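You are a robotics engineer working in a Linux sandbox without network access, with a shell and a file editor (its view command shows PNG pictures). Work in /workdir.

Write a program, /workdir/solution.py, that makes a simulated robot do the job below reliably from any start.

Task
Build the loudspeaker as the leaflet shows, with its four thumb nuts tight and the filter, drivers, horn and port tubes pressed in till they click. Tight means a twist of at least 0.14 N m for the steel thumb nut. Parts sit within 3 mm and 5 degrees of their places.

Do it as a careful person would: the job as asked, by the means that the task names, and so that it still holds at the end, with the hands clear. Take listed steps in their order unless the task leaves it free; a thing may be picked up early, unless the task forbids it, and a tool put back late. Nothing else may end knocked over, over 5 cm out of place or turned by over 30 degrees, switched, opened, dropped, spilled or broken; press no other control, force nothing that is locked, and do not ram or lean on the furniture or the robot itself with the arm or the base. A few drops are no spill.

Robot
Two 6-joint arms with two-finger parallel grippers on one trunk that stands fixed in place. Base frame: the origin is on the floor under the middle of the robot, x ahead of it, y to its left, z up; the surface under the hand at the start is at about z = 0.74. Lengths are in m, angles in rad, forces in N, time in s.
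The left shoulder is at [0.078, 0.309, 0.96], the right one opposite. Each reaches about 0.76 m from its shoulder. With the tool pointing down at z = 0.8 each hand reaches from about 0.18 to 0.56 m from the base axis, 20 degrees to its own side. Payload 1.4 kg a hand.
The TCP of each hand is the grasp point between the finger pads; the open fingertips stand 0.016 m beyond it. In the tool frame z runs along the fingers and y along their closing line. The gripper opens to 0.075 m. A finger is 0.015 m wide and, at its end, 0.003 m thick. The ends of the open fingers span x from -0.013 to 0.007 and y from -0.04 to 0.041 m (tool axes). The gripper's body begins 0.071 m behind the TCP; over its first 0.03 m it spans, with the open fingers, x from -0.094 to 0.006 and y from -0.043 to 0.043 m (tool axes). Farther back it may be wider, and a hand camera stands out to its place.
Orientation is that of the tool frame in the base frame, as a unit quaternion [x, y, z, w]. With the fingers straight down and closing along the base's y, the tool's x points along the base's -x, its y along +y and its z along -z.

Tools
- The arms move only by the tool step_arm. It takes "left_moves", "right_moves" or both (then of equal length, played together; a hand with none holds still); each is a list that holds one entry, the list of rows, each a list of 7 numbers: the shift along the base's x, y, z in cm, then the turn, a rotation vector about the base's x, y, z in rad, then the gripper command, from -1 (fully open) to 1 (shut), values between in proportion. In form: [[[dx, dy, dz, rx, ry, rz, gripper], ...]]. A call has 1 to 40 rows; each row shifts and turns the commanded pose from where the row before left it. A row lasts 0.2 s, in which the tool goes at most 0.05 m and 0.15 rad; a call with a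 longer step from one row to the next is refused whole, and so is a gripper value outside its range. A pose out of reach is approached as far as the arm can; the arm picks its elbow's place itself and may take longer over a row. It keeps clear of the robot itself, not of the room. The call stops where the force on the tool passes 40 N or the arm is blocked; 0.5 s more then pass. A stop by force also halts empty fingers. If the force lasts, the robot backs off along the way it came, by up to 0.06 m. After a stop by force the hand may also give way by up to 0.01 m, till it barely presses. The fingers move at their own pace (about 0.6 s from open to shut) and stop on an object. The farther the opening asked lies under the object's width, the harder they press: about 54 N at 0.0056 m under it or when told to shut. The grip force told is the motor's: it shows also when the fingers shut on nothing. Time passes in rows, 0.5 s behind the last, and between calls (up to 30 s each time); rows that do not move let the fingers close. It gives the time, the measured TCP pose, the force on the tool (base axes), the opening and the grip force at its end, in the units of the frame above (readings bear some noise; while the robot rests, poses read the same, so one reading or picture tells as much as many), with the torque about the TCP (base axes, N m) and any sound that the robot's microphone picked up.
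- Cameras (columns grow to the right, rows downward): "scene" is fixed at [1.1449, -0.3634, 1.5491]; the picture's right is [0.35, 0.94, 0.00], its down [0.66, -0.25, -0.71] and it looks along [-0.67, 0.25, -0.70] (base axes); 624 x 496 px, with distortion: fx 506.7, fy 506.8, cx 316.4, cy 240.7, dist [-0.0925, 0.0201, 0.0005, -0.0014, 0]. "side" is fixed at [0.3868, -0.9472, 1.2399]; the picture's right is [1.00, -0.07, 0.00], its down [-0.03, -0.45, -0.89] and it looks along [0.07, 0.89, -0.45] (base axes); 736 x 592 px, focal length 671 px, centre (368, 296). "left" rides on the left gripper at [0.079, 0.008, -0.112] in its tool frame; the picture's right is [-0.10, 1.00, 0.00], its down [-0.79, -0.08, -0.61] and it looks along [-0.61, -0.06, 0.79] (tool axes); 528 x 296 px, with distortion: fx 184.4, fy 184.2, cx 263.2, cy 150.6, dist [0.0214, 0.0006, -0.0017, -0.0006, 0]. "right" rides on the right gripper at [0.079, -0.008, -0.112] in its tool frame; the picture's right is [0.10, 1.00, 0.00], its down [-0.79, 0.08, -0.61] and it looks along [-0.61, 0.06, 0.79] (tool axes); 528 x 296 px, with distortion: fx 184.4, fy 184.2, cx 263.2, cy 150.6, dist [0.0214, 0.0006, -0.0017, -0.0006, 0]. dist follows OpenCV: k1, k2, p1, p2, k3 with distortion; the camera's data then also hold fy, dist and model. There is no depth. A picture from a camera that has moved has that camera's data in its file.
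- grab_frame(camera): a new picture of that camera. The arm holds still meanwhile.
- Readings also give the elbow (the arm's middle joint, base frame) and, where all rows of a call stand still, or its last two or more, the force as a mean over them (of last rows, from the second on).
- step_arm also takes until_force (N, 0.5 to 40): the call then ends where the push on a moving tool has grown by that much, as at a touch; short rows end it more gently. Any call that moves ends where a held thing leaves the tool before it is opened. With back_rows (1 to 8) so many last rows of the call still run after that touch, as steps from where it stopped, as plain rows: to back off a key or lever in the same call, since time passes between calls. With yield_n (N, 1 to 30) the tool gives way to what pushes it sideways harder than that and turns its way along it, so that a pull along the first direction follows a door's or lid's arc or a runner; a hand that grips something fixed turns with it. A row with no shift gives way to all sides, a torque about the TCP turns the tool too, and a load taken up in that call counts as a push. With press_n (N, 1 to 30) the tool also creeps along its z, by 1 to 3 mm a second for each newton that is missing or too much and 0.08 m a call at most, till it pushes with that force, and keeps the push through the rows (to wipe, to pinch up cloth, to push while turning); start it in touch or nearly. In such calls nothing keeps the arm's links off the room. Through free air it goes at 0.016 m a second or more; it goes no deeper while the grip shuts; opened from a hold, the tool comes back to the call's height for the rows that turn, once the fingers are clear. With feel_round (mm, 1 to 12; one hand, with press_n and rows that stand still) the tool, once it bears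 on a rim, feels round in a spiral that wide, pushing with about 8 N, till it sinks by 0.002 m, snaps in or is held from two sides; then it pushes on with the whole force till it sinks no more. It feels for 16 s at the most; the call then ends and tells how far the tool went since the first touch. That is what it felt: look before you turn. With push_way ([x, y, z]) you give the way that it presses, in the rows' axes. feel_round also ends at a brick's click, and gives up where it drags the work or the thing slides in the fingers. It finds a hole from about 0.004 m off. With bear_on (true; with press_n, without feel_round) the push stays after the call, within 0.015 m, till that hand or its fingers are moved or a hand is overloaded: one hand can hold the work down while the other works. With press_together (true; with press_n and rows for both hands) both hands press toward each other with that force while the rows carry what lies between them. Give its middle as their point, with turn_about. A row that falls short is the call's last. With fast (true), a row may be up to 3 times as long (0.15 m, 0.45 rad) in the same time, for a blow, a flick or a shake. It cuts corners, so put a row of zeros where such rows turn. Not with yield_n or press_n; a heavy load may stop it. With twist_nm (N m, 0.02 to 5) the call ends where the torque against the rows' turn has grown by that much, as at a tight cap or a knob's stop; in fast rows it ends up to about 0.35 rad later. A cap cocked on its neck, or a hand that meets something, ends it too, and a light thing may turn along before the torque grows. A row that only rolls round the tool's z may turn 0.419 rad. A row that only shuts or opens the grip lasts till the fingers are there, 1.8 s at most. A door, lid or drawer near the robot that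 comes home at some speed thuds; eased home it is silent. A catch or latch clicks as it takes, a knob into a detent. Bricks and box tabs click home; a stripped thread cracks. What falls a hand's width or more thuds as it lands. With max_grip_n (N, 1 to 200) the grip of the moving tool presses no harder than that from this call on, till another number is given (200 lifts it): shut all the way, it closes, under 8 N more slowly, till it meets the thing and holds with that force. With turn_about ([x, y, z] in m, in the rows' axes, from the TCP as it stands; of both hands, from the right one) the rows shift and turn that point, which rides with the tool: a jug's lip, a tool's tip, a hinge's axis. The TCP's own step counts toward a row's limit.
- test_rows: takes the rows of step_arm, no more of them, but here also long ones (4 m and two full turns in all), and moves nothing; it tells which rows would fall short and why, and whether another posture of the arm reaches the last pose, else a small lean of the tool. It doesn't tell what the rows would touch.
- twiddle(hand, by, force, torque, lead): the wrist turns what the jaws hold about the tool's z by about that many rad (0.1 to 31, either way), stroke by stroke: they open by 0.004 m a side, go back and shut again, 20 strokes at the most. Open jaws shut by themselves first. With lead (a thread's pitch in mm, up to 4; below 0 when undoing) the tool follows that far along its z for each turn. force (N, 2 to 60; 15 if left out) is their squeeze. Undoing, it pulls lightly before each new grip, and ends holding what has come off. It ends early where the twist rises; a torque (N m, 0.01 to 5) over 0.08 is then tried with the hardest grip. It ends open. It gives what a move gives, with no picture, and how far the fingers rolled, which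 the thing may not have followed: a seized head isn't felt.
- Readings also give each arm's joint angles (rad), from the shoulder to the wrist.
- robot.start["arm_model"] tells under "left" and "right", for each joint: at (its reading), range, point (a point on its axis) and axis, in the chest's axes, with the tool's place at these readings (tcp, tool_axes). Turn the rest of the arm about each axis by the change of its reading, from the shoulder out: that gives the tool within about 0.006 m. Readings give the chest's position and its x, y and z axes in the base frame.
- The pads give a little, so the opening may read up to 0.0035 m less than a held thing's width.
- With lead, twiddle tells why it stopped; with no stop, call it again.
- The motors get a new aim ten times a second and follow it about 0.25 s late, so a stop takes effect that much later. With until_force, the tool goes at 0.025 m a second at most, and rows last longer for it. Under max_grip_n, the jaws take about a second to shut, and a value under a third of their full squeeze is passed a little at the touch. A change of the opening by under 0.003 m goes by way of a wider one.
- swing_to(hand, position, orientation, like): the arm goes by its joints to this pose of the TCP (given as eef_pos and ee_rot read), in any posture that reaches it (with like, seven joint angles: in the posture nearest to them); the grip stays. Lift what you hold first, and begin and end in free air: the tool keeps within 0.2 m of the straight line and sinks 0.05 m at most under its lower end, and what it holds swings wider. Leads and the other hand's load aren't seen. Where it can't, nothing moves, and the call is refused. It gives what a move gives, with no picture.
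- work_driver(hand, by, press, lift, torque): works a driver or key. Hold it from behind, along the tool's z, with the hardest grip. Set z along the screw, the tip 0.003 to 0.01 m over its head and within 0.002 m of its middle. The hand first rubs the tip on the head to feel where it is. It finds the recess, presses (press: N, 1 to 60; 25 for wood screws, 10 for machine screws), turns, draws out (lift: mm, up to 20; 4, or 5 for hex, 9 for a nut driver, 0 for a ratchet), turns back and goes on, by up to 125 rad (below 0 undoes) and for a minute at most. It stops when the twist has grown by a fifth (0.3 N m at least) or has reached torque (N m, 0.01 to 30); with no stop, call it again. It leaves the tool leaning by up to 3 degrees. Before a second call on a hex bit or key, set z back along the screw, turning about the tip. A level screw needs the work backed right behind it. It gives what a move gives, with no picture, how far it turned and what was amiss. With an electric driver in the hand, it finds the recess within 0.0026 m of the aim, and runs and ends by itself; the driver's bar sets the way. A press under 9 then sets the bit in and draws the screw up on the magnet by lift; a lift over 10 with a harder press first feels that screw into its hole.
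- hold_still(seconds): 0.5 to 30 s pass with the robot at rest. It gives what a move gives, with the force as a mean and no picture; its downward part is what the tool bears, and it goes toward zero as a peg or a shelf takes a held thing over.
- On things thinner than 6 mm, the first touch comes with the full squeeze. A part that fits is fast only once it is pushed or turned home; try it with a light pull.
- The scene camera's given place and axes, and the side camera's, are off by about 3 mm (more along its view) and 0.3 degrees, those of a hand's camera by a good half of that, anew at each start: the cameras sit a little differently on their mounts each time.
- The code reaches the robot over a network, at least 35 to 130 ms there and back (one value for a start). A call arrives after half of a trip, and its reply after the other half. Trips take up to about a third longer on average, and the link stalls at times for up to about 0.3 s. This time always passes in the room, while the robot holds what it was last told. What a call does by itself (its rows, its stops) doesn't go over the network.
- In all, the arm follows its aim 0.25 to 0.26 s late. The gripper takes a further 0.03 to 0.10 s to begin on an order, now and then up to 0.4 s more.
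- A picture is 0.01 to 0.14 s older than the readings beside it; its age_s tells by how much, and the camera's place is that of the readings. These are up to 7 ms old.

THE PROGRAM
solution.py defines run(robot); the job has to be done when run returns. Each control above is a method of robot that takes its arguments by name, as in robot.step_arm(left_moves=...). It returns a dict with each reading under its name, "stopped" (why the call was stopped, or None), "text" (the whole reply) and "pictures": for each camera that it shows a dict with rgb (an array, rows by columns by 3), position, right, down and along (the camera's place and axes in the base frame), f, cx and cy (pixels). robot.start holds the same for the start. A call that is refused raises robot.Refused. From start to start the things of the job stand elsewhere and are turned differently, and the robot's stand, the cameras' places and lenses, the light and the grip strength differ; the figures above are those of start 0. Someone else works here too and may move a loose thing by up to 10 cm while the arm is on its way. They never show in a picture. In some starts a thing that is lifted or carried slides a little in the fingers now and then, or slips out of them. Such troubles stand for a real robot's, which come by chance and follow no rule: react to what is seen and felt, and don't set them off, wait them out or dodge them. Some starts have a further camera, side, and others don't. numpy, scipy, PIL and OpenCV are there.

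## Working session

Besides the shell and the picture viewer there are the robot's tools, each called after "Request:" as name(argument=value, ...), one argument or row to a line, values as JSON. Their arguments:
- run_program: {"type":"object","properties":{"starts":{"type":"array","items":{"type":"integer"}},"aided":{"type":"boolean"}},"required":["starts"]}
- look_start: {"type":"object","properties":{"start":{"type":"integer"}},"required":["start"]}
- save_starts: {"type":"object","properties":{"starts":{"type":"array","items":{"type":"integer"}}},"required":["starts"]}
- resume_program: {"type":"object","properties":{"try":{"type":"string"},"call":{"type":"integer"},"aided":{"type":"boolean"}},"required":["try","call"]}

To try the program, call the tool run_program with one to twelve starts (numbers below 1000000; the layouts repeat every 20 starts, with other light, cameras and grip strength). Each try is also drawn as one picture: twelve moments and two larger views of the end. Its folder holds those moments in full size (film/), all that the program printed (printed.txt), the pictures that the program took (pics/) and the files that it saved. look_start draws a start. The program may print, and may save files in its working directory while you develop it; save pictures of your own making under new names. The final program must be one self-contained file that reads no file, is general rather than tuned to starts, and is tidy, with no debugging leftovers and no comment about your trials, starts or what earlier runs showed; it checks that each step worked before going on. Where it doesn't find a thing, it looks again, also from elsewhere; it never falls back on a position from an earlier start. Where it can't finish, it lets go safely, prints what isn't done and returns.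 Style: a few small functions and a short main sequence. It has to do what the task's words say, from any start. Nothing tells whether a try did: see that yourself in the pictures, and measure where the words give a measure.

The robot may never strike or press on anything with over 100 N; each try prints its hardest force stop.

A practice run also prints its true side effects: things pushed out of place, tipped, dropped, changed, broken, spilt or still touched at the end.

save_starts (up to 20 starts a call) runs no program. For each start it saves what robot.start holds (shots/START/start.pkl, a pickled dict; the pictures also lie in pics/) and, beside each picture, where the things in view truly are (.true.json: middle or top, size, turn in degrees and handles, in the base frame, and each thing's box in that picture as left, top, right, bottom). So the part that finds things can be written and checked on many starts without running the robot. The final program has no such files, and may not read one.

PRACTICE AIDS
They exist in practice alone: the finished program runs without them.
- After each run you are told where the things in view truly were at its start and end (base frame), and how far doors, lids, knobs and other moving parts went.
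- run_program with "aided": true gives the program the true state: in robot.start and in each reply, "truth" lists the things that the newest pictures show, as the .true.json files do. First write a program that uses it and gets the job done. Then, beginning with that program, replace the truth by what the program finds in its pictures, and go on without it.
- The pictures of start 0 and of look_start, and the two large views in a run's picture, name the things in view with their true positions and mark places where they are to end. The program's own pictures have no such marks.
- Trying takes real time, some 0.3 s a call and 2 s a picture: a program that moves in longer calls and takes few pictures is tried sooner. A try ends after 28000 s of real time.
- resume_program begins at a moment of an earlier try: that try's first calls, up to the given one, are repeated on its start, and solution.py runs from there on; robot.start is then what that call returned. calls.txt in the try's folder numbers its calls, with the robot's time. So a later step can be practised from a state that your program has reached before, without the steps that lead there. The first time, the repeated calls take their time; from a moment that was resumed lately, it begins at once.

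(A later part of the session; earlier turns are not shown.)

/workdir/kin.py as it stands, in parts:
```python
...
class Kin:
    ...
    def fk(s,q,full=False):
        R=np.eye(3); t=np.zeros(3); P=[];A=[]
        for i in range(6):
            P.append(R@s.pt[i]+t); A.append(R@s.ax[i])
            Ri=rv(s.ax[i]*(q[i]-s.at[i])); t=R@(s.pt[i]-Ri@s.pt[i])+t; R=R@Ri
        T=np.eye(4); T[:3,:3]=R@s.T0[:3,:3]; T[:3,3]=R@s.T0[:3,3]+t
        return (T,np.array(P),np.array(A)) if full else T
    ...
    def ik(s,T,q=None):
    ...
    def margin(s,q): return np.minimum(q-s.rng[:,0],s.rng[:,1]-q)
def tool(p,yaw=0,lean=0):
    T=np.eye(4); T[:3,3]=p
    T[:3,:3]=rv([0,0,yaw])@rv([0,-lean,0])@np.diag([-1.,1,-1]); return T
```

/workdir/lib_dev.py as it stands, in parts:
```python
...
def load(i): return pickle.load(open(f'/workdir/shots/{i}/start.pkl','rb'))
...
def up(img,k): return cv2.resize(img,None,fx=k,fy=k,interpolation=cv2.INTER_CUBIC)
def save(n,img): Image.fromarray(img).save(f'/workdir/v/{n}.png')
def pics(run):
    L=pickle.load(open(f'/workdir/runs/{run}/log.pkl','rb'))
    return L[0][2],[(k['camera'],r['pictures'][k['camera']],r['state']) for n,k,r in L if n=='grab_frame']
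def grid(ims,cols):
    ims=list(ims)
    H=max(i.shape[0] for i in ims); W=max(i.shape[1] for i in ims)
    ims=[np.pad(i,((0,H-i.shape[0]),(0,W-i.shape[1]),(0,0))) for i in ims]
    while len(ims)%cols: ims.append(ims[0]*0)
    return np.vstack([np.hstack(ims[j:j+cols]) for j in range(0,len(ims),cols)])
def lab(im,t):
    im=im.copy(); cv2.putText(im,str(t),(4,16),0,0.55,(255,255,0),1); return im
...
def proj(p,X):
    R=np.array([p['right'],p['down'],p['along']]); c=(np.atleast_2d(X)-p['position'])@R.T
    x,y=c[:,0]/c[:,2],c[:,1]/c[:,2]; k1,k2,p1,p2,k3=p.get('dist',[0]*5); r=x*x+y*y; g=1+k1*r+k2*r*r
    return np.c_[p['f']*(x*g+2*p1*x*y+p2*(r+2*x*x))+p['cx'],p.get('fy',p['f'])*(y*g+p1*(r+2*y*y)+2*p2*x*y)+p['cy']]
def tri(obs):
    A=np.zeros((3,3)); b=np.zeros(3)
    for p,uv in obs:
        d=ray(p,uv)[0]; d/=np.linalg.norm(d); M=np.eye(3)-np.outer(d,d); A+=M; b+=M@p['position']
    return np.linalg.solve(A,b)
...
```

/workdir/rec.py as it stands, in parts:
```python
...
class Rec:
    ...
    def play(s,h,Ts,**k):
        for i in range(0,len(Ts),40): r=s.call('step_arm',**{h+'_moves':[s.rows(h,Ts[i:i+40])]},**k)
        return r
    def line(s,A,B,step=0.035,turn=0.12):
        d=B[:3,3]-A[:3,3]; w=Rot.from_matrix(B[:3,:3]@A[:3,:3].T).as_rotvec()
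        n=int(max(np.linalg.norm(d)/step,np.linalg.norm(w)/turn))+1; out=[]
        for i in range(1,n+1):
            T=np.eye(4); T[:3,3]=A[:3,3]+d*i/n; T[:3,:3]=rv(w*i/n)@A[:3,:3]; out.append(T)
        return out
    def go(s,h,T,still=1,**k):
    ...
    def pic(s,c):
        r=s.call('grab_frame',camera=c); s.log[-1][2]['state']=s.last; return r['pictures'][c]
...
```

View /workdir/v/a.png

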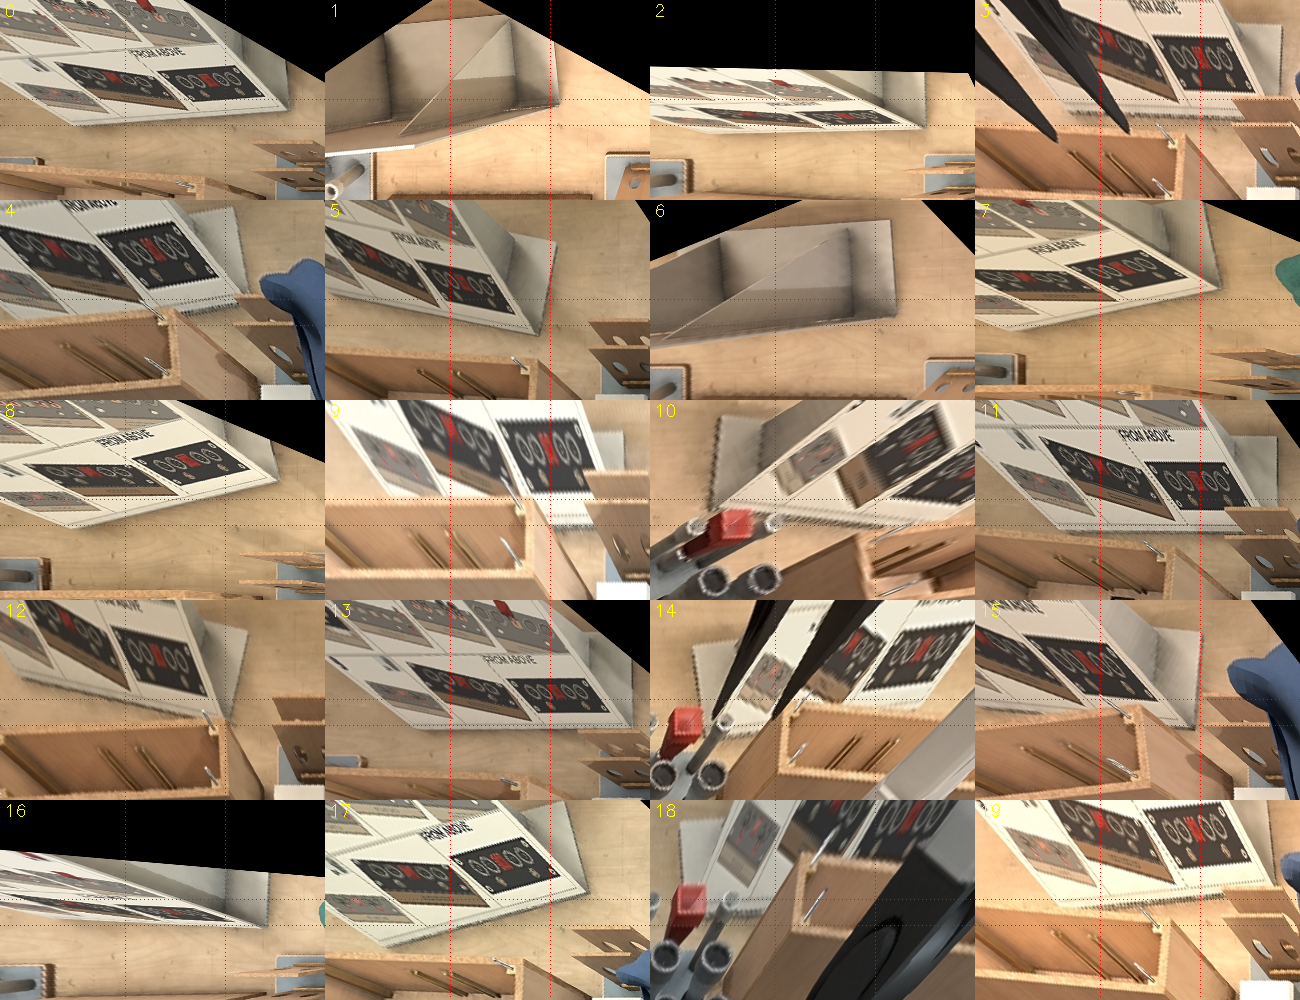

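```bash
cd /workdir; export OMP_NUM_THREADS=1 OPENBLAS_NUM_THREADS=1; cat > solution.py <<'E'
import sys,os; sys.path.insert(0,'/workdir')
from rec import *
def run(robot):
    R=Rec(robot); rad=np.radians
    def grips(h):
        for g in (-1,-.3,.4,1):
            R.g[h]=g; R.play(h,[R.cmd[h]]*4); R.pic(h)
        R.g[h]=-1
    R.go('right',tool([0.5,-0.25,0.95],0,rad(20)))
    R.go('right',tool([0.66,-0.12,0.88],rad(10),rad(42))); grips('right')
    R.go('right',tool([0.66,-0.2,0.97],rad(0),rad(55)))
    for p,y,l in (([.78,-.2,.98],10,75),([.80,-.2,.98],10,78),([.80,-.13,.98],16,78),([.78,-.07,.98],25,78),([.81,-.28,.98],0,78),([.80,-.36,.98],-10,78),([.81,-.25,1.0],5,85),([.80,-.17,1.0],15,85),([.78,-.15,1.0],12,72)):
        if R.go('right',tool(p,rad(y),rad(l))): R.pic('right')
    R.go('right',tool([0.6,-0.3,0.97],0,rad(40)))
    R.go('left',tool([0.5,0.2,0.95],0,rad(20)))
    R.go('left',tool([0.66,0.03,0.89],rad(-25),rad(50))); grips('left')
    for p,y,l in (([.74,.1,.93],-20,70),([.76,.14,.93],-15,72),([.76,.2,.93],-10,72),([.74,.03,.93],-25,70)):
        if R.go('left',tool(p,rad(y),rad(l))): R.pic('left')
    R.go('left',tool([0.55,0.2,0.97],0,rad(40)))
    R.save()
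E
cat > t.py <<'E'
from lib_dev import *; from kin import *
s=load(0); rad=np.radians
K=Kin(s,'right')
for p,y,l in (([.78,-.2,.98],10,75),([.80,-.2,.98],10,78),([.80,-.13,.98],16,78),([.78,-.07,.98],25,78),([.81,-.28,.98],0,78),([.80,-.36,.98],-10,78),([.81,-.25,1.0],5,85),([.80,-.17,1.0],15,85),([.78,-.15,1.0],12,72)):
    T=tool(p,rad(y),rad(l)); q,ok=K.ik(T); print(p,l,ok,K.margin(q).round(2), (T@[.079,0,-.112,1]).round(3))
K=Kin(s,'left')
for p,y,l in (([0.66,0.03,0.89],-25,50),([.74,.1,.93],-20,70),([.76,.14,.93],-15,72),([.76,.2,.93],-10,72),([.74,.03,.93],-25,70)):
    T=tool(p,rad(y),rad(l)); q,ok=K.ik(T); print(p,l,ok,K.margin(q).round(2), (T@[.079,0,-.112,1]).round(3))
E
python t.py
```

```text
[0.78, -0.2, 0.98] 75 True [2.71 0.97 0.68 1.5  1.49 2.05] [ 0.653 -0.222  0.933  1.   ]
[0.8, -0.2, 0.98] 78 True [2.71 0.81 0.41 1.45 1.49 2.05] [ 0.676 -0.222  0.926  1.   ]
[0.8, -0.13, 0.98] 78 False [2.8  0.92 0.62 1.54 1.47 2.05] [ 0.679 -0.165  0.926  1.   ]
[0.78, -0.07, 0.98] 78 False [2.74 0.86 0.49 1.48 1.38 2.03] [ 0.666 -0.123  0.926  1.   ]
[0.81, -0.28, 0.98] 78 False [2.62 0.69 0.22 1.33 1.5  2.05] [ 0.684 -0.28   0.926  1.   ]
[0.8, -0.36, 0.98] 78 True [2.53 0.86 0.52 1.5  1.42 2.03] [ 0.676 -0.338  0.926  1.   ]
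[0.81, -0.25, 1.0] 85 True [2.64 0.88 0.58 1.4  1.51 2.06] [ 0.692 -0.26   0.931  1.   ]
[0.8, -0.17, 1.0] 85 True [2.73 0.88 0.58 1.4  1.42 2.05] [ 0.686 -0.201  0.931  1.   ]
[0.78, -0.15, 1.0] 72 False [2.79 0.92 0.43 1.26 1.53 2.06] [ 0.652 -0.177  0.959  1.   ]
[0.66, 0.03, 0.89] 50 True [2.6  1.   0.76 1.12 1.52 2.05] [0.536 0.088 0.901 1.   ]
[0.74, 0.1, 0.93] 70 True [2.75 1.01 0.88 1.49 1.46 2.03] [0.616 0.145 0.894 1.   ]
[0.76, 0.14, 0.93] 72 True [2.8  0.97 0.84 1.46 1.49 2.05] [0.634 0.174 0.889 1.   ]
[0.76, 0.2, 0.93] 72 True [2.72 1.04 0.96 1.4  1.5  2.05] [0.631 0.223 0.889 1.   ]
[0.74, 0.03, 0.93] 70 True [2.66 0.83 0.53 1.41 1.47 2.03] [0.62  0.086 0.894 1.   ]
```

```bash
cd /workdir; sed -i 's/(\[.80,-.13,.98\],16,78),(\[.78,-.07,.98\],25,78),(\[.81,-.28,.98\],0,78)/([.785,-.13,.98],16,78),([.765,-.07,.98],22,78),([.80,-.28,.98],0,78)/; s/(\[.78,-.15,1.0\],12,72)/([.765,-.15,1.0],12,72)/' solution.py; grep -c 785 solution.py
```

```text
1
```

Request:
run_program(
  starts=[2,5],
)

```text
start 2: the program ran to its end; ended at 50 s after 49 calls; force stops 0; side effects: none; picture: runs/004_start2/film.png
truly, at the start (base frame, m): plywood speaker cabinet middle [0.543, -0.075, 0.787], turned -94.0 degrees; plywood brace middle [0.623, -0.405, 0.78], turned -90.0 degrees; felt pad middle [0.563, -0.368, 0.758], turned -90.0 degrees; plywood brace middle [0.67, -0.405, 0.78], turned -90.0 degrees; felt pad middle [0.487, -0.368, 0.758], turned -90.0 degrees; speaker baffle middle [0.383, -0.08, 0.768], turned -90.0 degrees; filter module middle [0.525, -0.469, 0.761], turned -90.0 degrees; steel thumb nut middle [0.419, -0.333, 0.754], turned -90.0 degrees; steel thumb nut middle [0.419, -0.381, 0.754], turned -90.0 degrees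; steel thumb nut middle [0.419, -0.429, 0.754], turned -90.0 degrees; steel thumb nut middle [0.419, -0.477, 0.754], turned -90.0 degrees; cone driver middle [0.45, 0.205, 0.77], turned -90.0 degrees; cone driver middle [0.45, 0.295, 0.77], turned -90.0 degrees; cone driver middle [0.545, 0.205, 0.77], turned -90.0 degrees; cone driver middle [0.545, 0.295, 0.77], turned -90.0 degrees; treble horn middle [0.645, 0.25, 0.77], turned -90.0 degrees
truly, at the end (base frame, m): plywood speaker cabinet middle [0.543, -0.075, 0.787], turned -94.0 degrees; plywood brace middle [0.623, -0.405, 0.78], turned -90.0 degrees; felt pad middle [0.563, -0.368, 0.758], turned -90.0 degrees; plywood brace middle [0.67, -0.405, 0.78], turned -90.0 degrees; felt pad middle [0.487, -0.368, 0.758], turned -90.0 degrees; speaker baffle middle [0.383, -0.08, 0.768], turned -90.0 degrees; filter module middle [0.525, -0.469, 0.761], turned -90.0 degrees; steel thumb nut middle [0.419, -0.333, 0.754], turned -90.0 degrees; steel thumb nut middle [0.419, -0.381, 0.754], turned -90.0 degrees; steel thumb nut middle [0.419, -0.429, 0.754], turned -90.0 degrees; steel thumb nut middle [0.419, -0.477, 0.754], turned -90.0 degrees; cone driver middle [0.45, 0.205, 0.77], turned -90.0 degrees; cone driver middle [0.45, 0.295, 0.77], turned -90.0 degrees; cone driver middle [0.545, 0.205, 0.77], turned -90.0 degrees; cone driver middle [0.545, 0.295, 0.77], turned -90.0 degrees; treble horn middle [0.645, 0.25, 0.77], turned -90.0 degrees

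start 5: the program ran to its end; ended at 47 s after 49 calls; force stops 0; side effects: none; picture: runs/004_start5/film.png
truly, at the start (base frame, m): plywood speaker cabinet middle [0.543, -0.07, 0.787], turned -93.0 degrees; plywood brace middle [0.623, -0.405, 0.78], turned -90.0 degrees; felt pad middle [0.563, -0.368, 0.758], turned -90.0 degrees; plywood brace middle [0.67, -0.405, 0.78], turned -90.0 degrees; felt pad middle [0.487, -0.368, 0.758], turned -90.0 degrees; speaker baffle middle [0.379, -0.093, 0.768], turned -90.0 degrees; filter module middle [0.525, -0.469, 0.761], turned -90.0 degrees; steel thumb nut middle [0.419, -0.333, 0.754], turned -90.0 degrees; steel thumb nut middle [0.419, -0.381, 0.754], turned -90.0 degrees; steel thumb nut middle [0.419, -0.429, 0.754], turned -90.0 degrees; steel thumb nut middle [0.419, -0.477, 0.754], turned -90.0 degrees; cone driver middle [0.439, 0.2, 0.77], turned -90.0 degrees; cone driver middle [0.439, 0.29, 0.77], turned -90.0 degrees; cone driver middle [0.534, 0.201, 0.77], turned -90.0 degrees; cone driver middle [0.534, 0.291, 0.77], turned -90.0 degrees; treble horn middle [0.634, 0.246, 0.77], turned -90.0 degrees
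truly, at the end (base frame, m): plywood speaker cabinet middle [0.543, -0.07, 0.787], turned -93.0 degrees; plywood brace middle [0.623, -0.405, 0.78], turned -90.0 degrees; felt pad middle [0.563, -0.368, 0.758], turned -90.0 degrees; plywood brace middle [0.67, -0.405, 0.78], turned -90.0 degrees; felt pad middle [0.487, -0.368, 0.758], turned -90.0 degrees; speaker baffle middle [0.379, -0.093, 0.768], turned -90.0 degrees; filter module middle [0.525, -0.469, 0.761], turned -90.0 degrees; steel thumb nut middle [0.419, -0.333, 0.754], turned -90.0 degrees; steel thumb nut middle [0.419, -0.381, 0.754], turned -90.0 degrees; steel thumb nut middle [0.419, -0.429, 0.754], turned -90.0 degrees; steel thumb nut middle [0.419, -0.477, 0.754], turned -90.0 degrees; cone driver middle [0.439, 0.2, 0.77], turned -90.0 degrees; cone driver middle [0.439, 0.29, 0.77], turned -90.0 degrees; cone driver middle [0.534, 0.201, 0.77], turned -90.0 degrees; cone driver middle [0.534, 0.291, 0.77], turned -90.0 degrees; treble horn middle [0.634, 0.246, 0.77], turned -90.0 degrees
```

```bash
cd /workdir; export OMP_NUM_THREADS=1 OPENBLAS_NUM_THREADS=1; cat > t.py <<'E'
from lib_dev import *
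s,P=pics('004_start2'); s5,P5=pics('004_start5')
save('a',grid([lab(p['rgb'][::-1,::-1].copy(),i) for i,(c,p,_) in enumerate(P) if i in (4,5,6,7,8,9,10,11,12,17,18,19,20)]+[lab(p['rgb'][::-1,::-1].copy(),i) for i,(c,p,_) in enumerate(P5) if i in (5,7,8,17,19)],3))
E
python t.py
```

```text
(no output)
```

View /workdir/v/a.png

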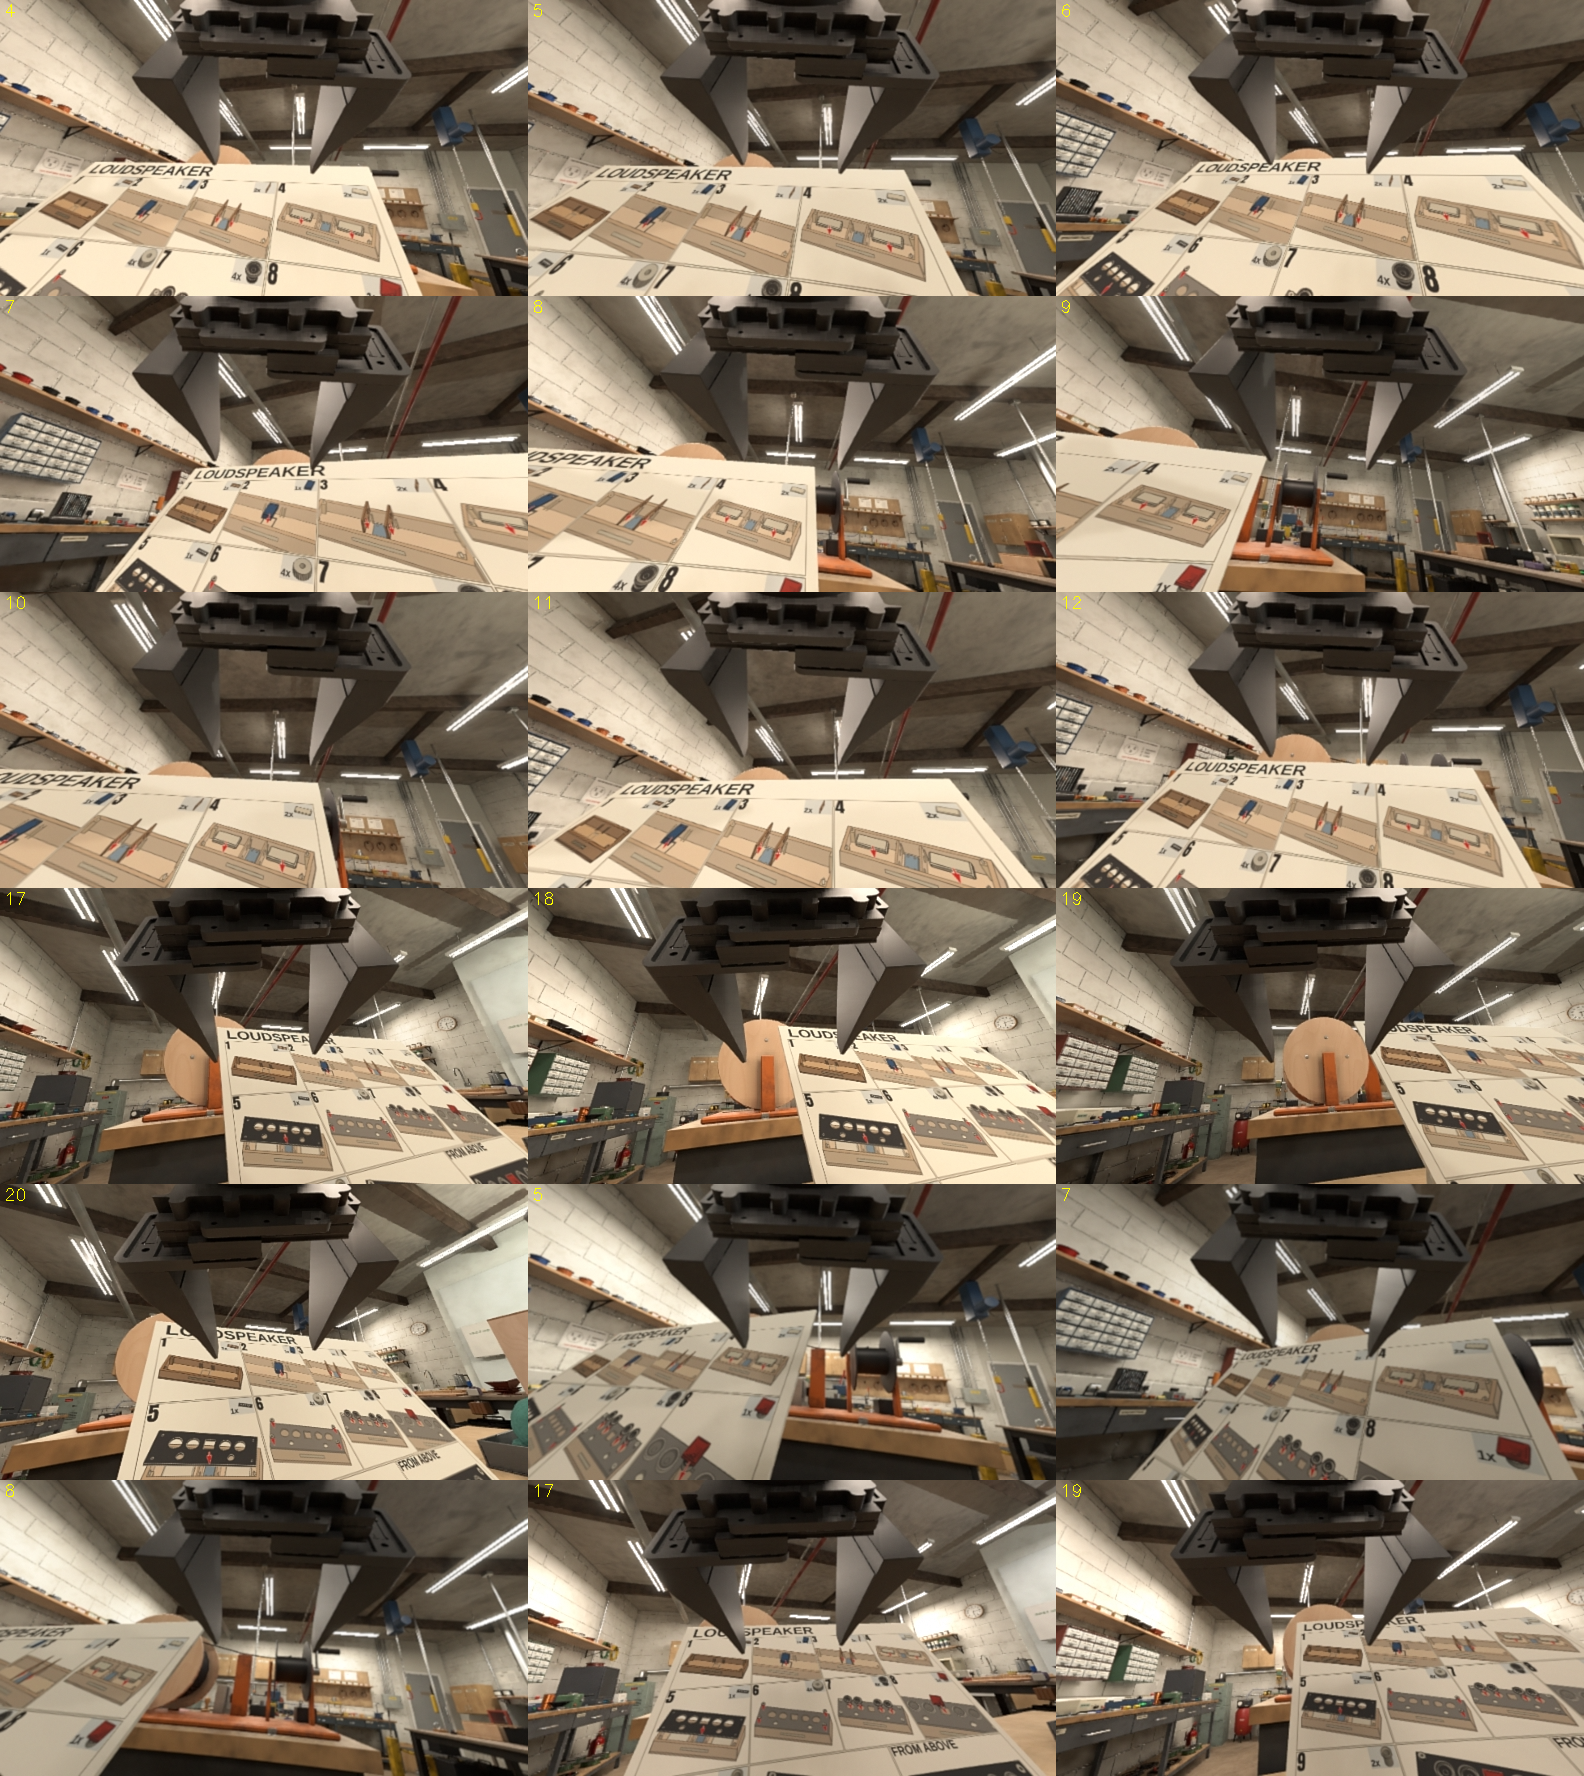

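```bash
cd /workdir; export OMP_NUM_THREADS=1 OPENBLAS_NUM_THREADS=1; cat > leaf2.py <<'E'
from lib_dev import *
s,P=pics('004_start2')
# rough plane of the leaflet from two views
f=lambda uv:(528-uv[0],296-uv[1])
def plane(ids,obs):
    return [tri([(P[i][1],f(o[k])) for i,o in zip(ids,obs)]) for k in range(3)]
A,B,C=plane((4,6),(((281,188),(371,168),(274,272)),((1408-1056,181),(1524-1056,156),(1432-1056,281))))
print(A,B,C)
ex=(B-A); n=np.cross(B-A,C-A); n/=np.linalg.norm(n); ey=(C-A)/np.linalg.norm(C-A); ex=np.cross(ey,n)
def rect(p,u0,u1,v0,v1,res=1e-4):
    u,v=np.meshgrid(np.arange(u0,u1,res),np.arange(v0,v1,res))
    m=(proj(p,A+u.reshape(-1,1)*ex+v.reshape(-1,1)*ey)-.5).astype(np.float32).reshape(*u.shape,2)
    return cv2.remap(p['rgb'],m[...,0],m[...,1],cv2.INTER_LANCZOS4)
def stack(ids,box,name):
    sift=cv2.SIFT_create(1500)
    big=(box[0]-.05,box[1]+.03,box[2]-.03,box[3]+.03)
    ims=[rect(P[i][1],*big,2e-4) for i in ids]
    ft=[sift.detectAndCompute(cv2.cvtColor(im,cv2.COLOR_RGB2GRAY),None) for im in ims]
    H,W=ims[0].shape[:2]; sl=np.s_[150:H-150,250:W-150]; acc=[]
    g=lambda im: cv2.GaussianBlur(cv2.cvtColor(im,cv2.COLOR_RGB2GRAY).astype(np.float32),(0,0),1.5)
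    for im,(k,d) in zip(ims,ft):
        m=[x for x,y in cv2.BFMatcher().knnMatch(d,ft[0][1],k=2) if x.distance<.8*y.distance]
        Hm,inl=cv2.findHomography(np.float32([k[x.queryIdx].pt for x in m]),np.float32([ft[0][0][x.trainIdx].pt for x in m]),cv2.RANSAC,4)
        w=cv2.warpPerspective(im,Hm,(W,H),flags=cv2.INTER_CUBIC)[sl]
        try: cc,M=cv2.findTransformECC(g(ims[0][sl]),g(w),np.eye(3,dtype=np.float32),cv2.MOTION_HOMOGRAPHY,(3,100,1e-6))
        except cv2.error: continue
        print(inl.sum(),cc)
        if cc>.93: acc.append(cv2.warpPerspective(w,M,w.shape[1::-1],flags=cv2.WARP_INVERSE_MAP+cv2.INTER_CUBIC,borderMode=cv2.BORDER_REPLICATE))
    m=np.mean(acc,0).astype(np.float32); m=m+1.5*(m-cv2.GaussianBlur(m,(0,0),3))
    m=up(m.clip(0,255).astype(np.uint8),3); save(name,m); return m
stack((5,4,6,8,9,10,11,12),(0,.10,.005,.075),'p4')
stack((6,4,5,7,8,10,11,12),(-.1,0,.005,.08),'p3')
E
python leaf2.py
```

```text
[ 0.87351921 -0.19897427  0.9740327 ] [ 0.87917108 -0.30125626  1.00339271] [ 0.8374756  -0.20166879  0.89638792]
434 1.0000000111342056
75 0.9862976887877097
81 0.8373204118968949
67 0.9825451973278875
47 0.9736616269183952
59 0.7056925366910698
61 0.6873493577117282
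81 0.9907419529632171
418 1.000000012489246
110 0.9852940106015611
77 0.9749914539809561
93 0.9730808963182445
76 0.9655331261759115
56 0.6480174680158305
92 0.9898923790788449
```

View /workdir/v/p4.png

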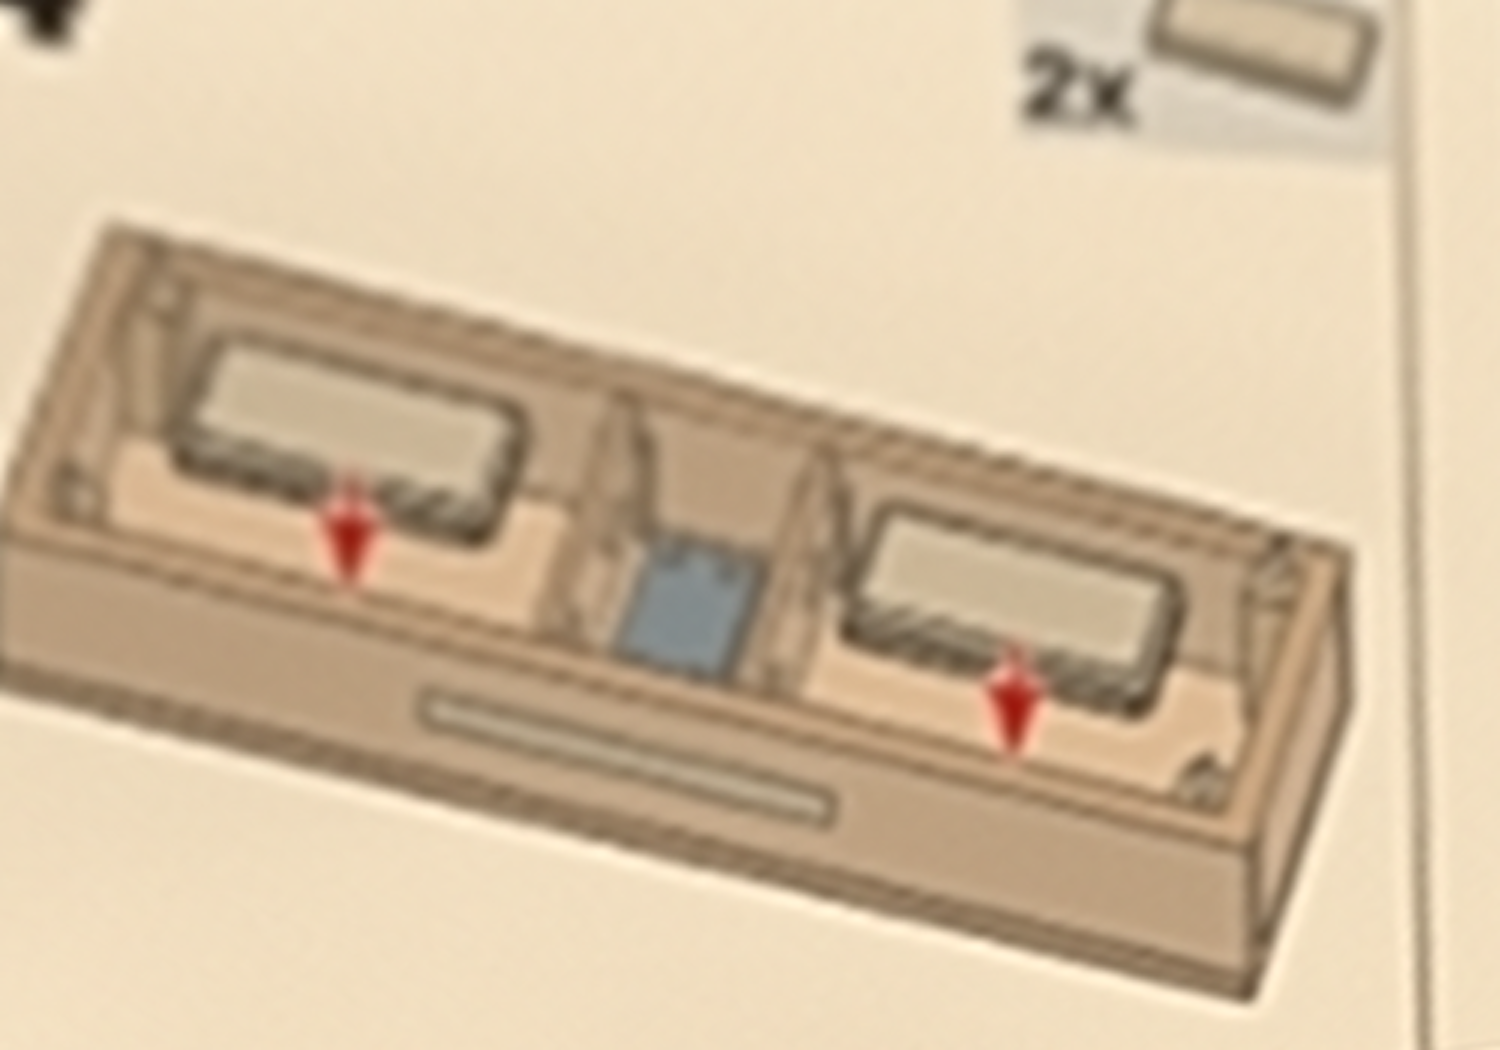

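```bash
cd /workdir; export OMP_NUM_THREADS=1 OPENBLAS_NUM_THREADS=1; cat >> leaf2.py <<'E'
a=stack((6,4,5,7,12),(-.19,-.09,.0,.08),'p2')
b=np.array(Image.open('v/p3.png')); save('a',cv2.resize(grid([a,b],2),None,fx=.5,fy=.5,interpolation=cv2.INTER_AREA))
ims=[]
for run in ('003_start0','003_start4','003_start10','003_start15'):
    s,Q=pics(run); X=np.array([.525,-.469,.774]); best=[]
    for c,p,_ in Q:
        uv=proj(p,X)[0]; d=np.linalg.norm(X-p['position'])
        if 50<uv[0]<478 and 40<uv[1]<130 and (X-p['position'])@p['along']>0: best.append((d,uv,p))
    best.sort(key=lambda t:t[0]); d,uv,p=best[0]; u,v=uv.astype(int)
    ims.append(up(p['rgb'][max(v-50,0):v+50,u-50:u+50][::-1,::-1].copy(),3))
save('b',grid(ims,4))
E
python leaf2.py >/dev/null
```

```text
(no output)
```

View /workdir/v/a.png

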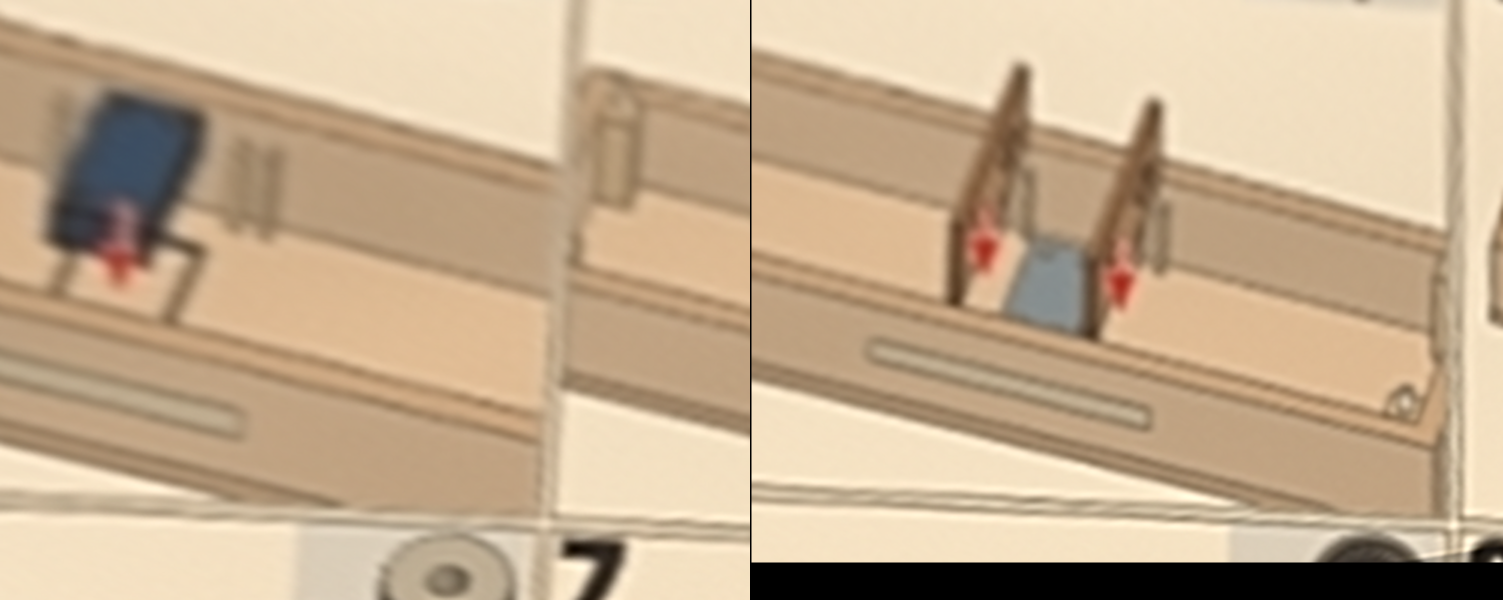

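View /workdir/v/b.png

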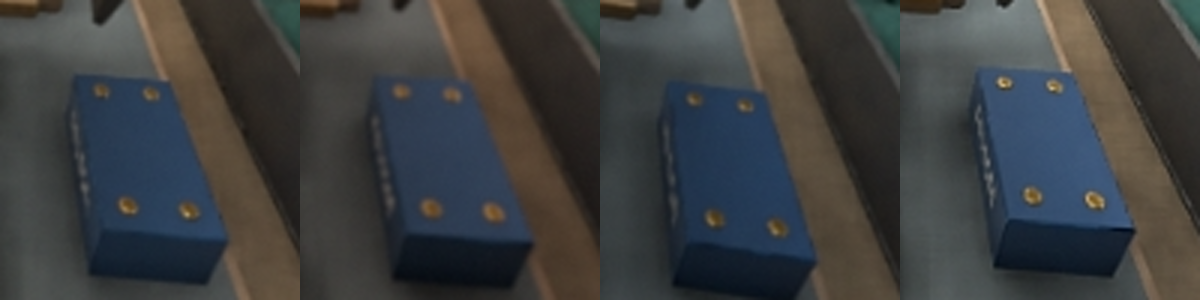

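```bash
cd /workdir; export OMP_NUM_THREADS=1 OPENBLAS_NUM_THREADS=1; cat > t.py <<'E'
from lib_dev import *
s,P=pics('004_start2')
ims=[]
for i in (0,1,2,3,13,14,15,16):
    c,p,st=P[i]; im=(255*(p['rgb'][90:,100:430]/255)**.7).astype(np.uint8)
    ims.append(lab(up(im,2),'%s %.1f'%(c,st[c+'_gripper_width']*1000)))
save('a',grid([ims[i] for i in (0,4,1,5,2,6,3,7)],2))
E
python t.py
```

```text
(no output)
```

View /workdir/v/a.png

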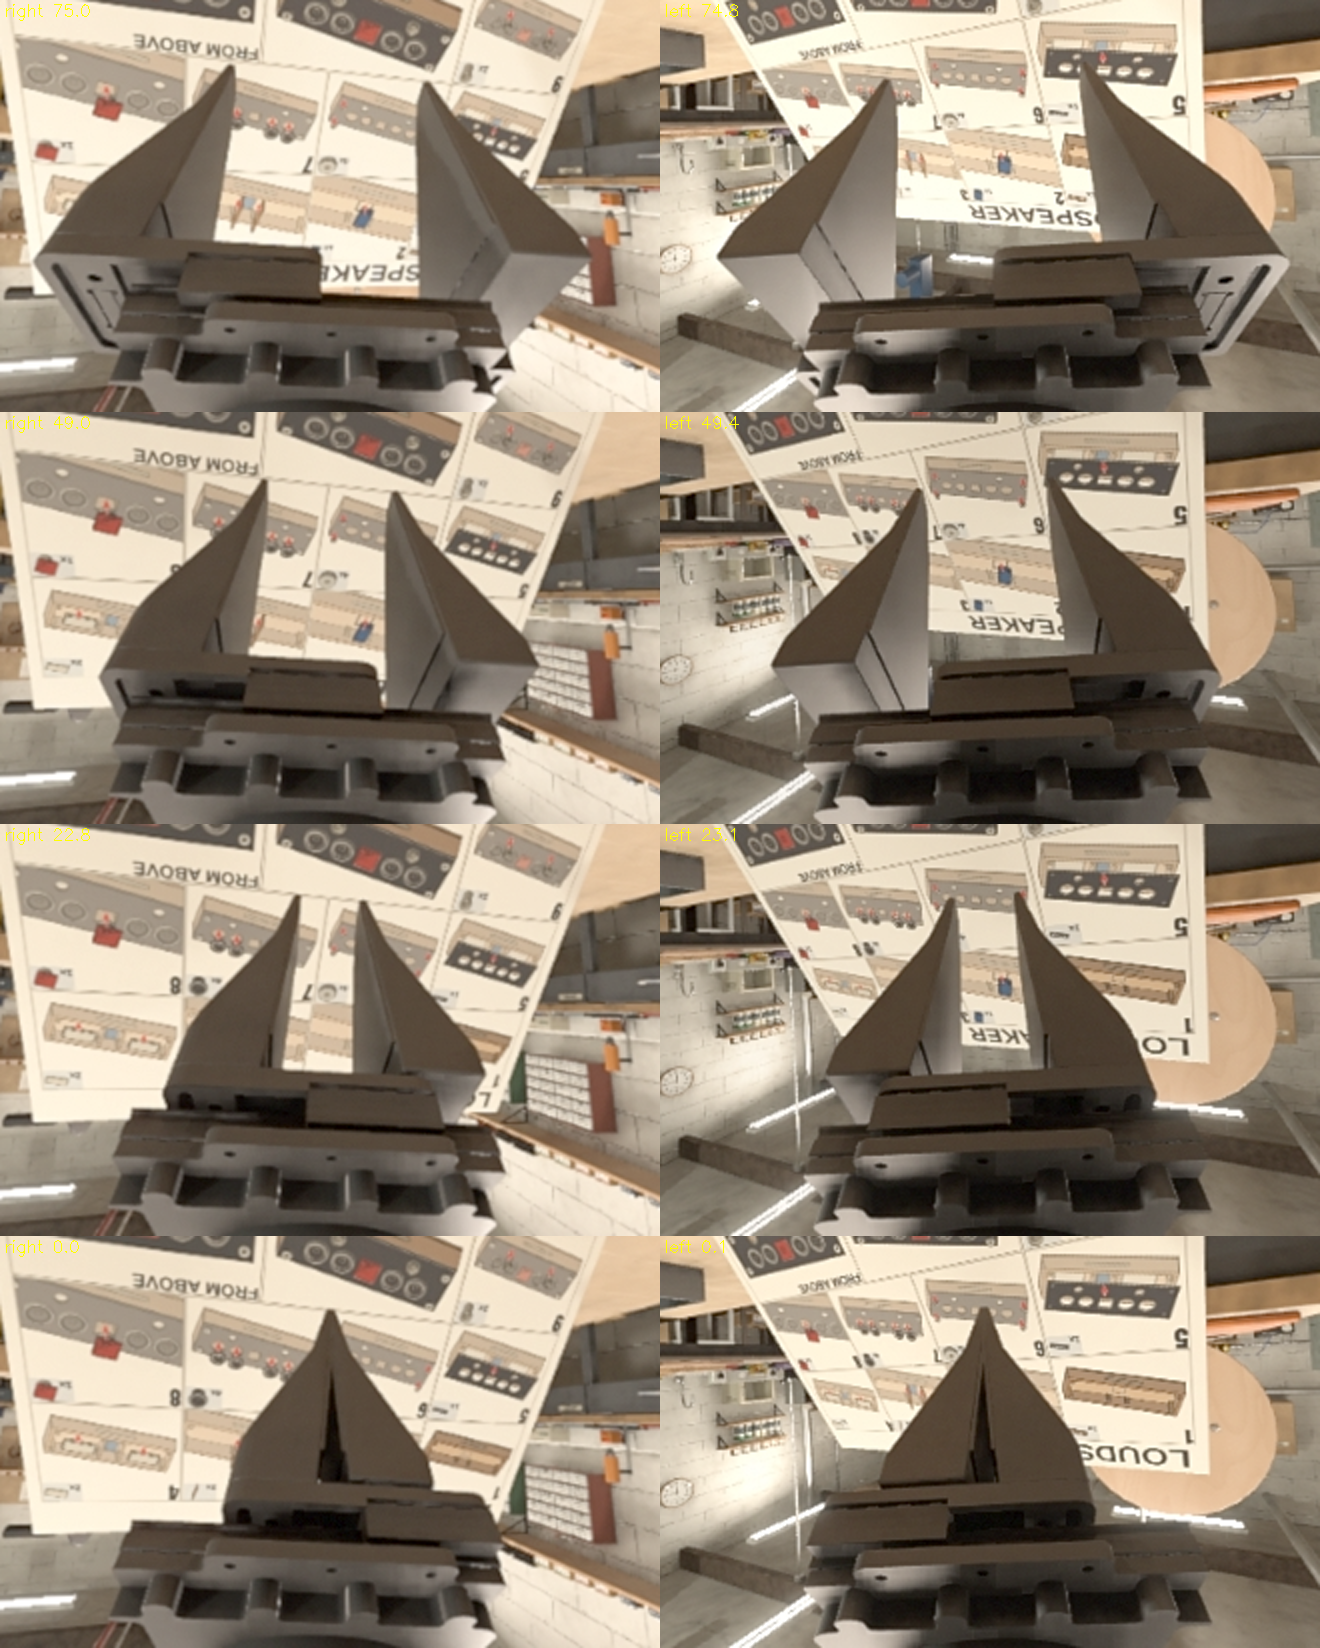

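```bash
cd /workdir; cat > solution.py <<'E'
import sys,os; sys.path.insert(0,'/workdir')
from rec import *
def run(robot):
    R=Rec(robot); rad=np.radians; rng=np.random.default_rng(1)
    R.go('right',tool([0.5,-0.35,0.95],0,rad(20)))
    for p,y,l in (([.60,-.40,.85],0,30),([.60,-.36,.84],-40,40),([.57,-.37,.84],-75,25),([.56,-.44,.85],50,20)):
        if R.go('right',tool(p,rad(y),rad(l))): R.pic('right')
    R.go('right',tool([0.5,-0.3,0.92],0,rad(20)))
    R.go('right',tool([0.55,-0.1,0.89],0,rad(30)))
    K=R.K['right']; q0,_=K.ik(R.cmd['right']); q=q0.copy()
    sg=np.ones(6)
    for i in range(130):
        if i<60:
            sg=np.where(rng.random(6)<.12,-sg,sg); d=sg*.002*np.array([1,1,1,2,2,2])
        else: d=rng.normal(size=6)*np.array([.006,.01,.01,.02,.02,.02])-.15*(q-q0)
        q=q+d; T=K.fk(q); R.play('right',R.line(R.cmd['right'],T))
        if i%10==5: R.play('right',[T]*3)
    R.save()
E
```

```text
(no output)
```

Request:
run_program(
  starts=[1,3],
)

```text
start 1: the program ran to its end; ended at 133 s after 154 calls; force stops 0; side effects: none; picture: runs/005_start1/film.png
truly, at the start (base frame, m): plywood speaker cabinet middle [0.545, -0.083, 0.787], turned -90.0 degrees; plywood brace middle [0.623, -0.405, 0.78], turned -90.0 degrees; felt pad middle [0.563, -0.368, 0.758], turned -90.0 degrees; plywood brace middle [0.67, -0.405, 0.78], turned -90.0 degrees; felt pad middle [0.487, -0.368, 0.758], turned -90.0 degrees; speaker baffle middle [0.389, -0.074, 0.768], turned -91.0 degrees; filter module middle [0.525, -0.469, 0.761], turned -90.0 degrees; steel thumb nut middle [0.419, -0.333, 0.754], turned -90.0 degrees; steel thumb nut middle [0.419, -0.381, 0.754], turned -90.0 degrees; steel thumb nut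 middle [0.419, -0.429, 0.754], turned -90.0 degrees; steel thumb nut middle [0.419, -0.477, 0.754], turned -90.0 degrees; cone driver middle [0.472, 0.197, 0.77], turned -90.0 degrees; cone driver middle [0.472, 0.287, 0.77], turned -90.0 degrees; cone driver middle [0.567, 0.197, 0.77], turned -90.0 degrees; cone driver middle [0.567, 0.287, 0.77], turned -90.0 degrees; treble horn middle [0.667, 0.242, 0.77], turned -90.0 degrees
truly, at the end (base frame, m): plywood speaker cabinet middle [0.545, -0.083, 0.787], turned -90.0 degrees; plywood brace middle [0.623, -0.405, 0.78], turned -90.0 degrees; felt pad middle [0.563, -0.368, 0.758], turned -90.0 degrees; plywood brace middle [0.67, -0.405, 0.78], turned -90.0 degrees; felt pad middle [0.487, -0.368, 0.758], turned -90.0 degrees; speaker baffle middle [0.389, -0.074, 0.768], turned -91.0 degrees; filter module middle [0.525, -0.469, 0.761], turned -90.0 degrees; steel thumb nut middle [0.419, -0.333, 0.754], turned -90.0 degrees; steel thumb nut middle [0.419, -0.381, 0.754], turned -90.0 degrees; steel thumb nut middle [0.419, -0.429, 0.754], turned -90.0 degrees; steel thumb nut middle [0.419, -0.477, 0.754], turned -90.0 degrees; cone driver middle [0.472, 0.197, 0.77], turned -90.0 degrees; cone driver middle [0.472, 0.287, 0.77], turned -90.0 degrees; cone driver middle [0.567, 0.197, 0.77], turned -90.0 degrees; cone driver middle [0.567, 0.287, 0.77], turned -90.0 degrees; treble horn middle [0.667, 0.242, 0.77], turned -90.0 degrees

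start 3: the program ran to its end; ended at 136 s after 154 calls; force stops 0; side effects: none; picture: runs/005_start3/film.png
truly, at the start (base frame, m): plywood speaker cabinet middle [0.544, -0.078, 0.787], turned -93.0 degrees; plywood brace middle [0.623, -0.405, 0.78], turned -90.0 degrees; felt pad middle [0.563, -0.368, 0.758], turned -90.0 degrees; plywood brace middle [0.67, -0.405, 0.78], turned -90.0 degrees; felt pad middle [0.487, -0.368, 0.758], turned -90.0 degrees; speaker baffle middle [0.383, -0.08, 0.768], turned -90.0 degrees; filter module middle [0.525, -0.469, 0.761], turned -90.0 degrees; steel thumb nut middle [0.419, -0.333, 0.754], turned -90.0 degrees; steel thumb nut middle [0.419, -0.381, 0.754], turned -90.0 degrees; steel thumb nut middle [0.419, -0.429, 0.754], turned -90.0 degrees; steel thumb nut middle [0.419, -0.477, 0.754], turned -90.0 degrees; cone driver middle [0.447, 0.199, 0.77], turned -89.0 degrees; cone driver middle [0.446, 0.289, 0.77], turned -89.0 degrees; cone driver middle [0.542, 0.2, 0.77], turned -89.0 degrees; cone driver middle [0.541, 0.29, 0.77], turned -89.0 degrees; treble horn middle [0.642, 0.246, 0.77], turned -89.0 degrees
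truly, at the end (base frame, m): plywood speaker cabinet middle [0.544, -0.078, 0.787], turned -93.0 degrees; plywood brace middle [0.623, -0.405, 0.78], turned -90.0 degrees; felt pad middle [0.563, -0.368, 0.758], turned -90.0 degrees; plywood brace middle [0.67, -0.405, 0.78], turned -90.0 degrees; felt pad middle [0.487, -0.368, 0.758], turned -90.0 degrees; speaker baffle middle [0.383, -0.08, 0.768], turned -90.0 degrees; filter module middle [0.525, -0.469, 0.761], turned -90.0 degrees; steel thumb nut middle [0.419, -0.333, 0.754], turned -90.0 degrees; steel thumb nut middle [0.419, -0.381, 0.754], turned -90.0 degrees; steel thumb nut middle [0.419, -0.429, 0.754], turned -90.0 degrees; steel thumb nut middle [0.419, -0.477, 0.754], turned -90.0 degrees; cone driver middle [0.447, 0.199, 0.77], turned -89.0 degrees; cone driver middle [0.446, 0.289, 0.77], turned -89.0 degrees; cone driver middle [0.542, 0.2, 0.77], turned -89.0 degrees; cone driver middle [0.541, 0.29, 0.77], turned -89.0 degrees; treble horn middle [0.642, 0.246, 0.77], turned -89.0 degrees
```

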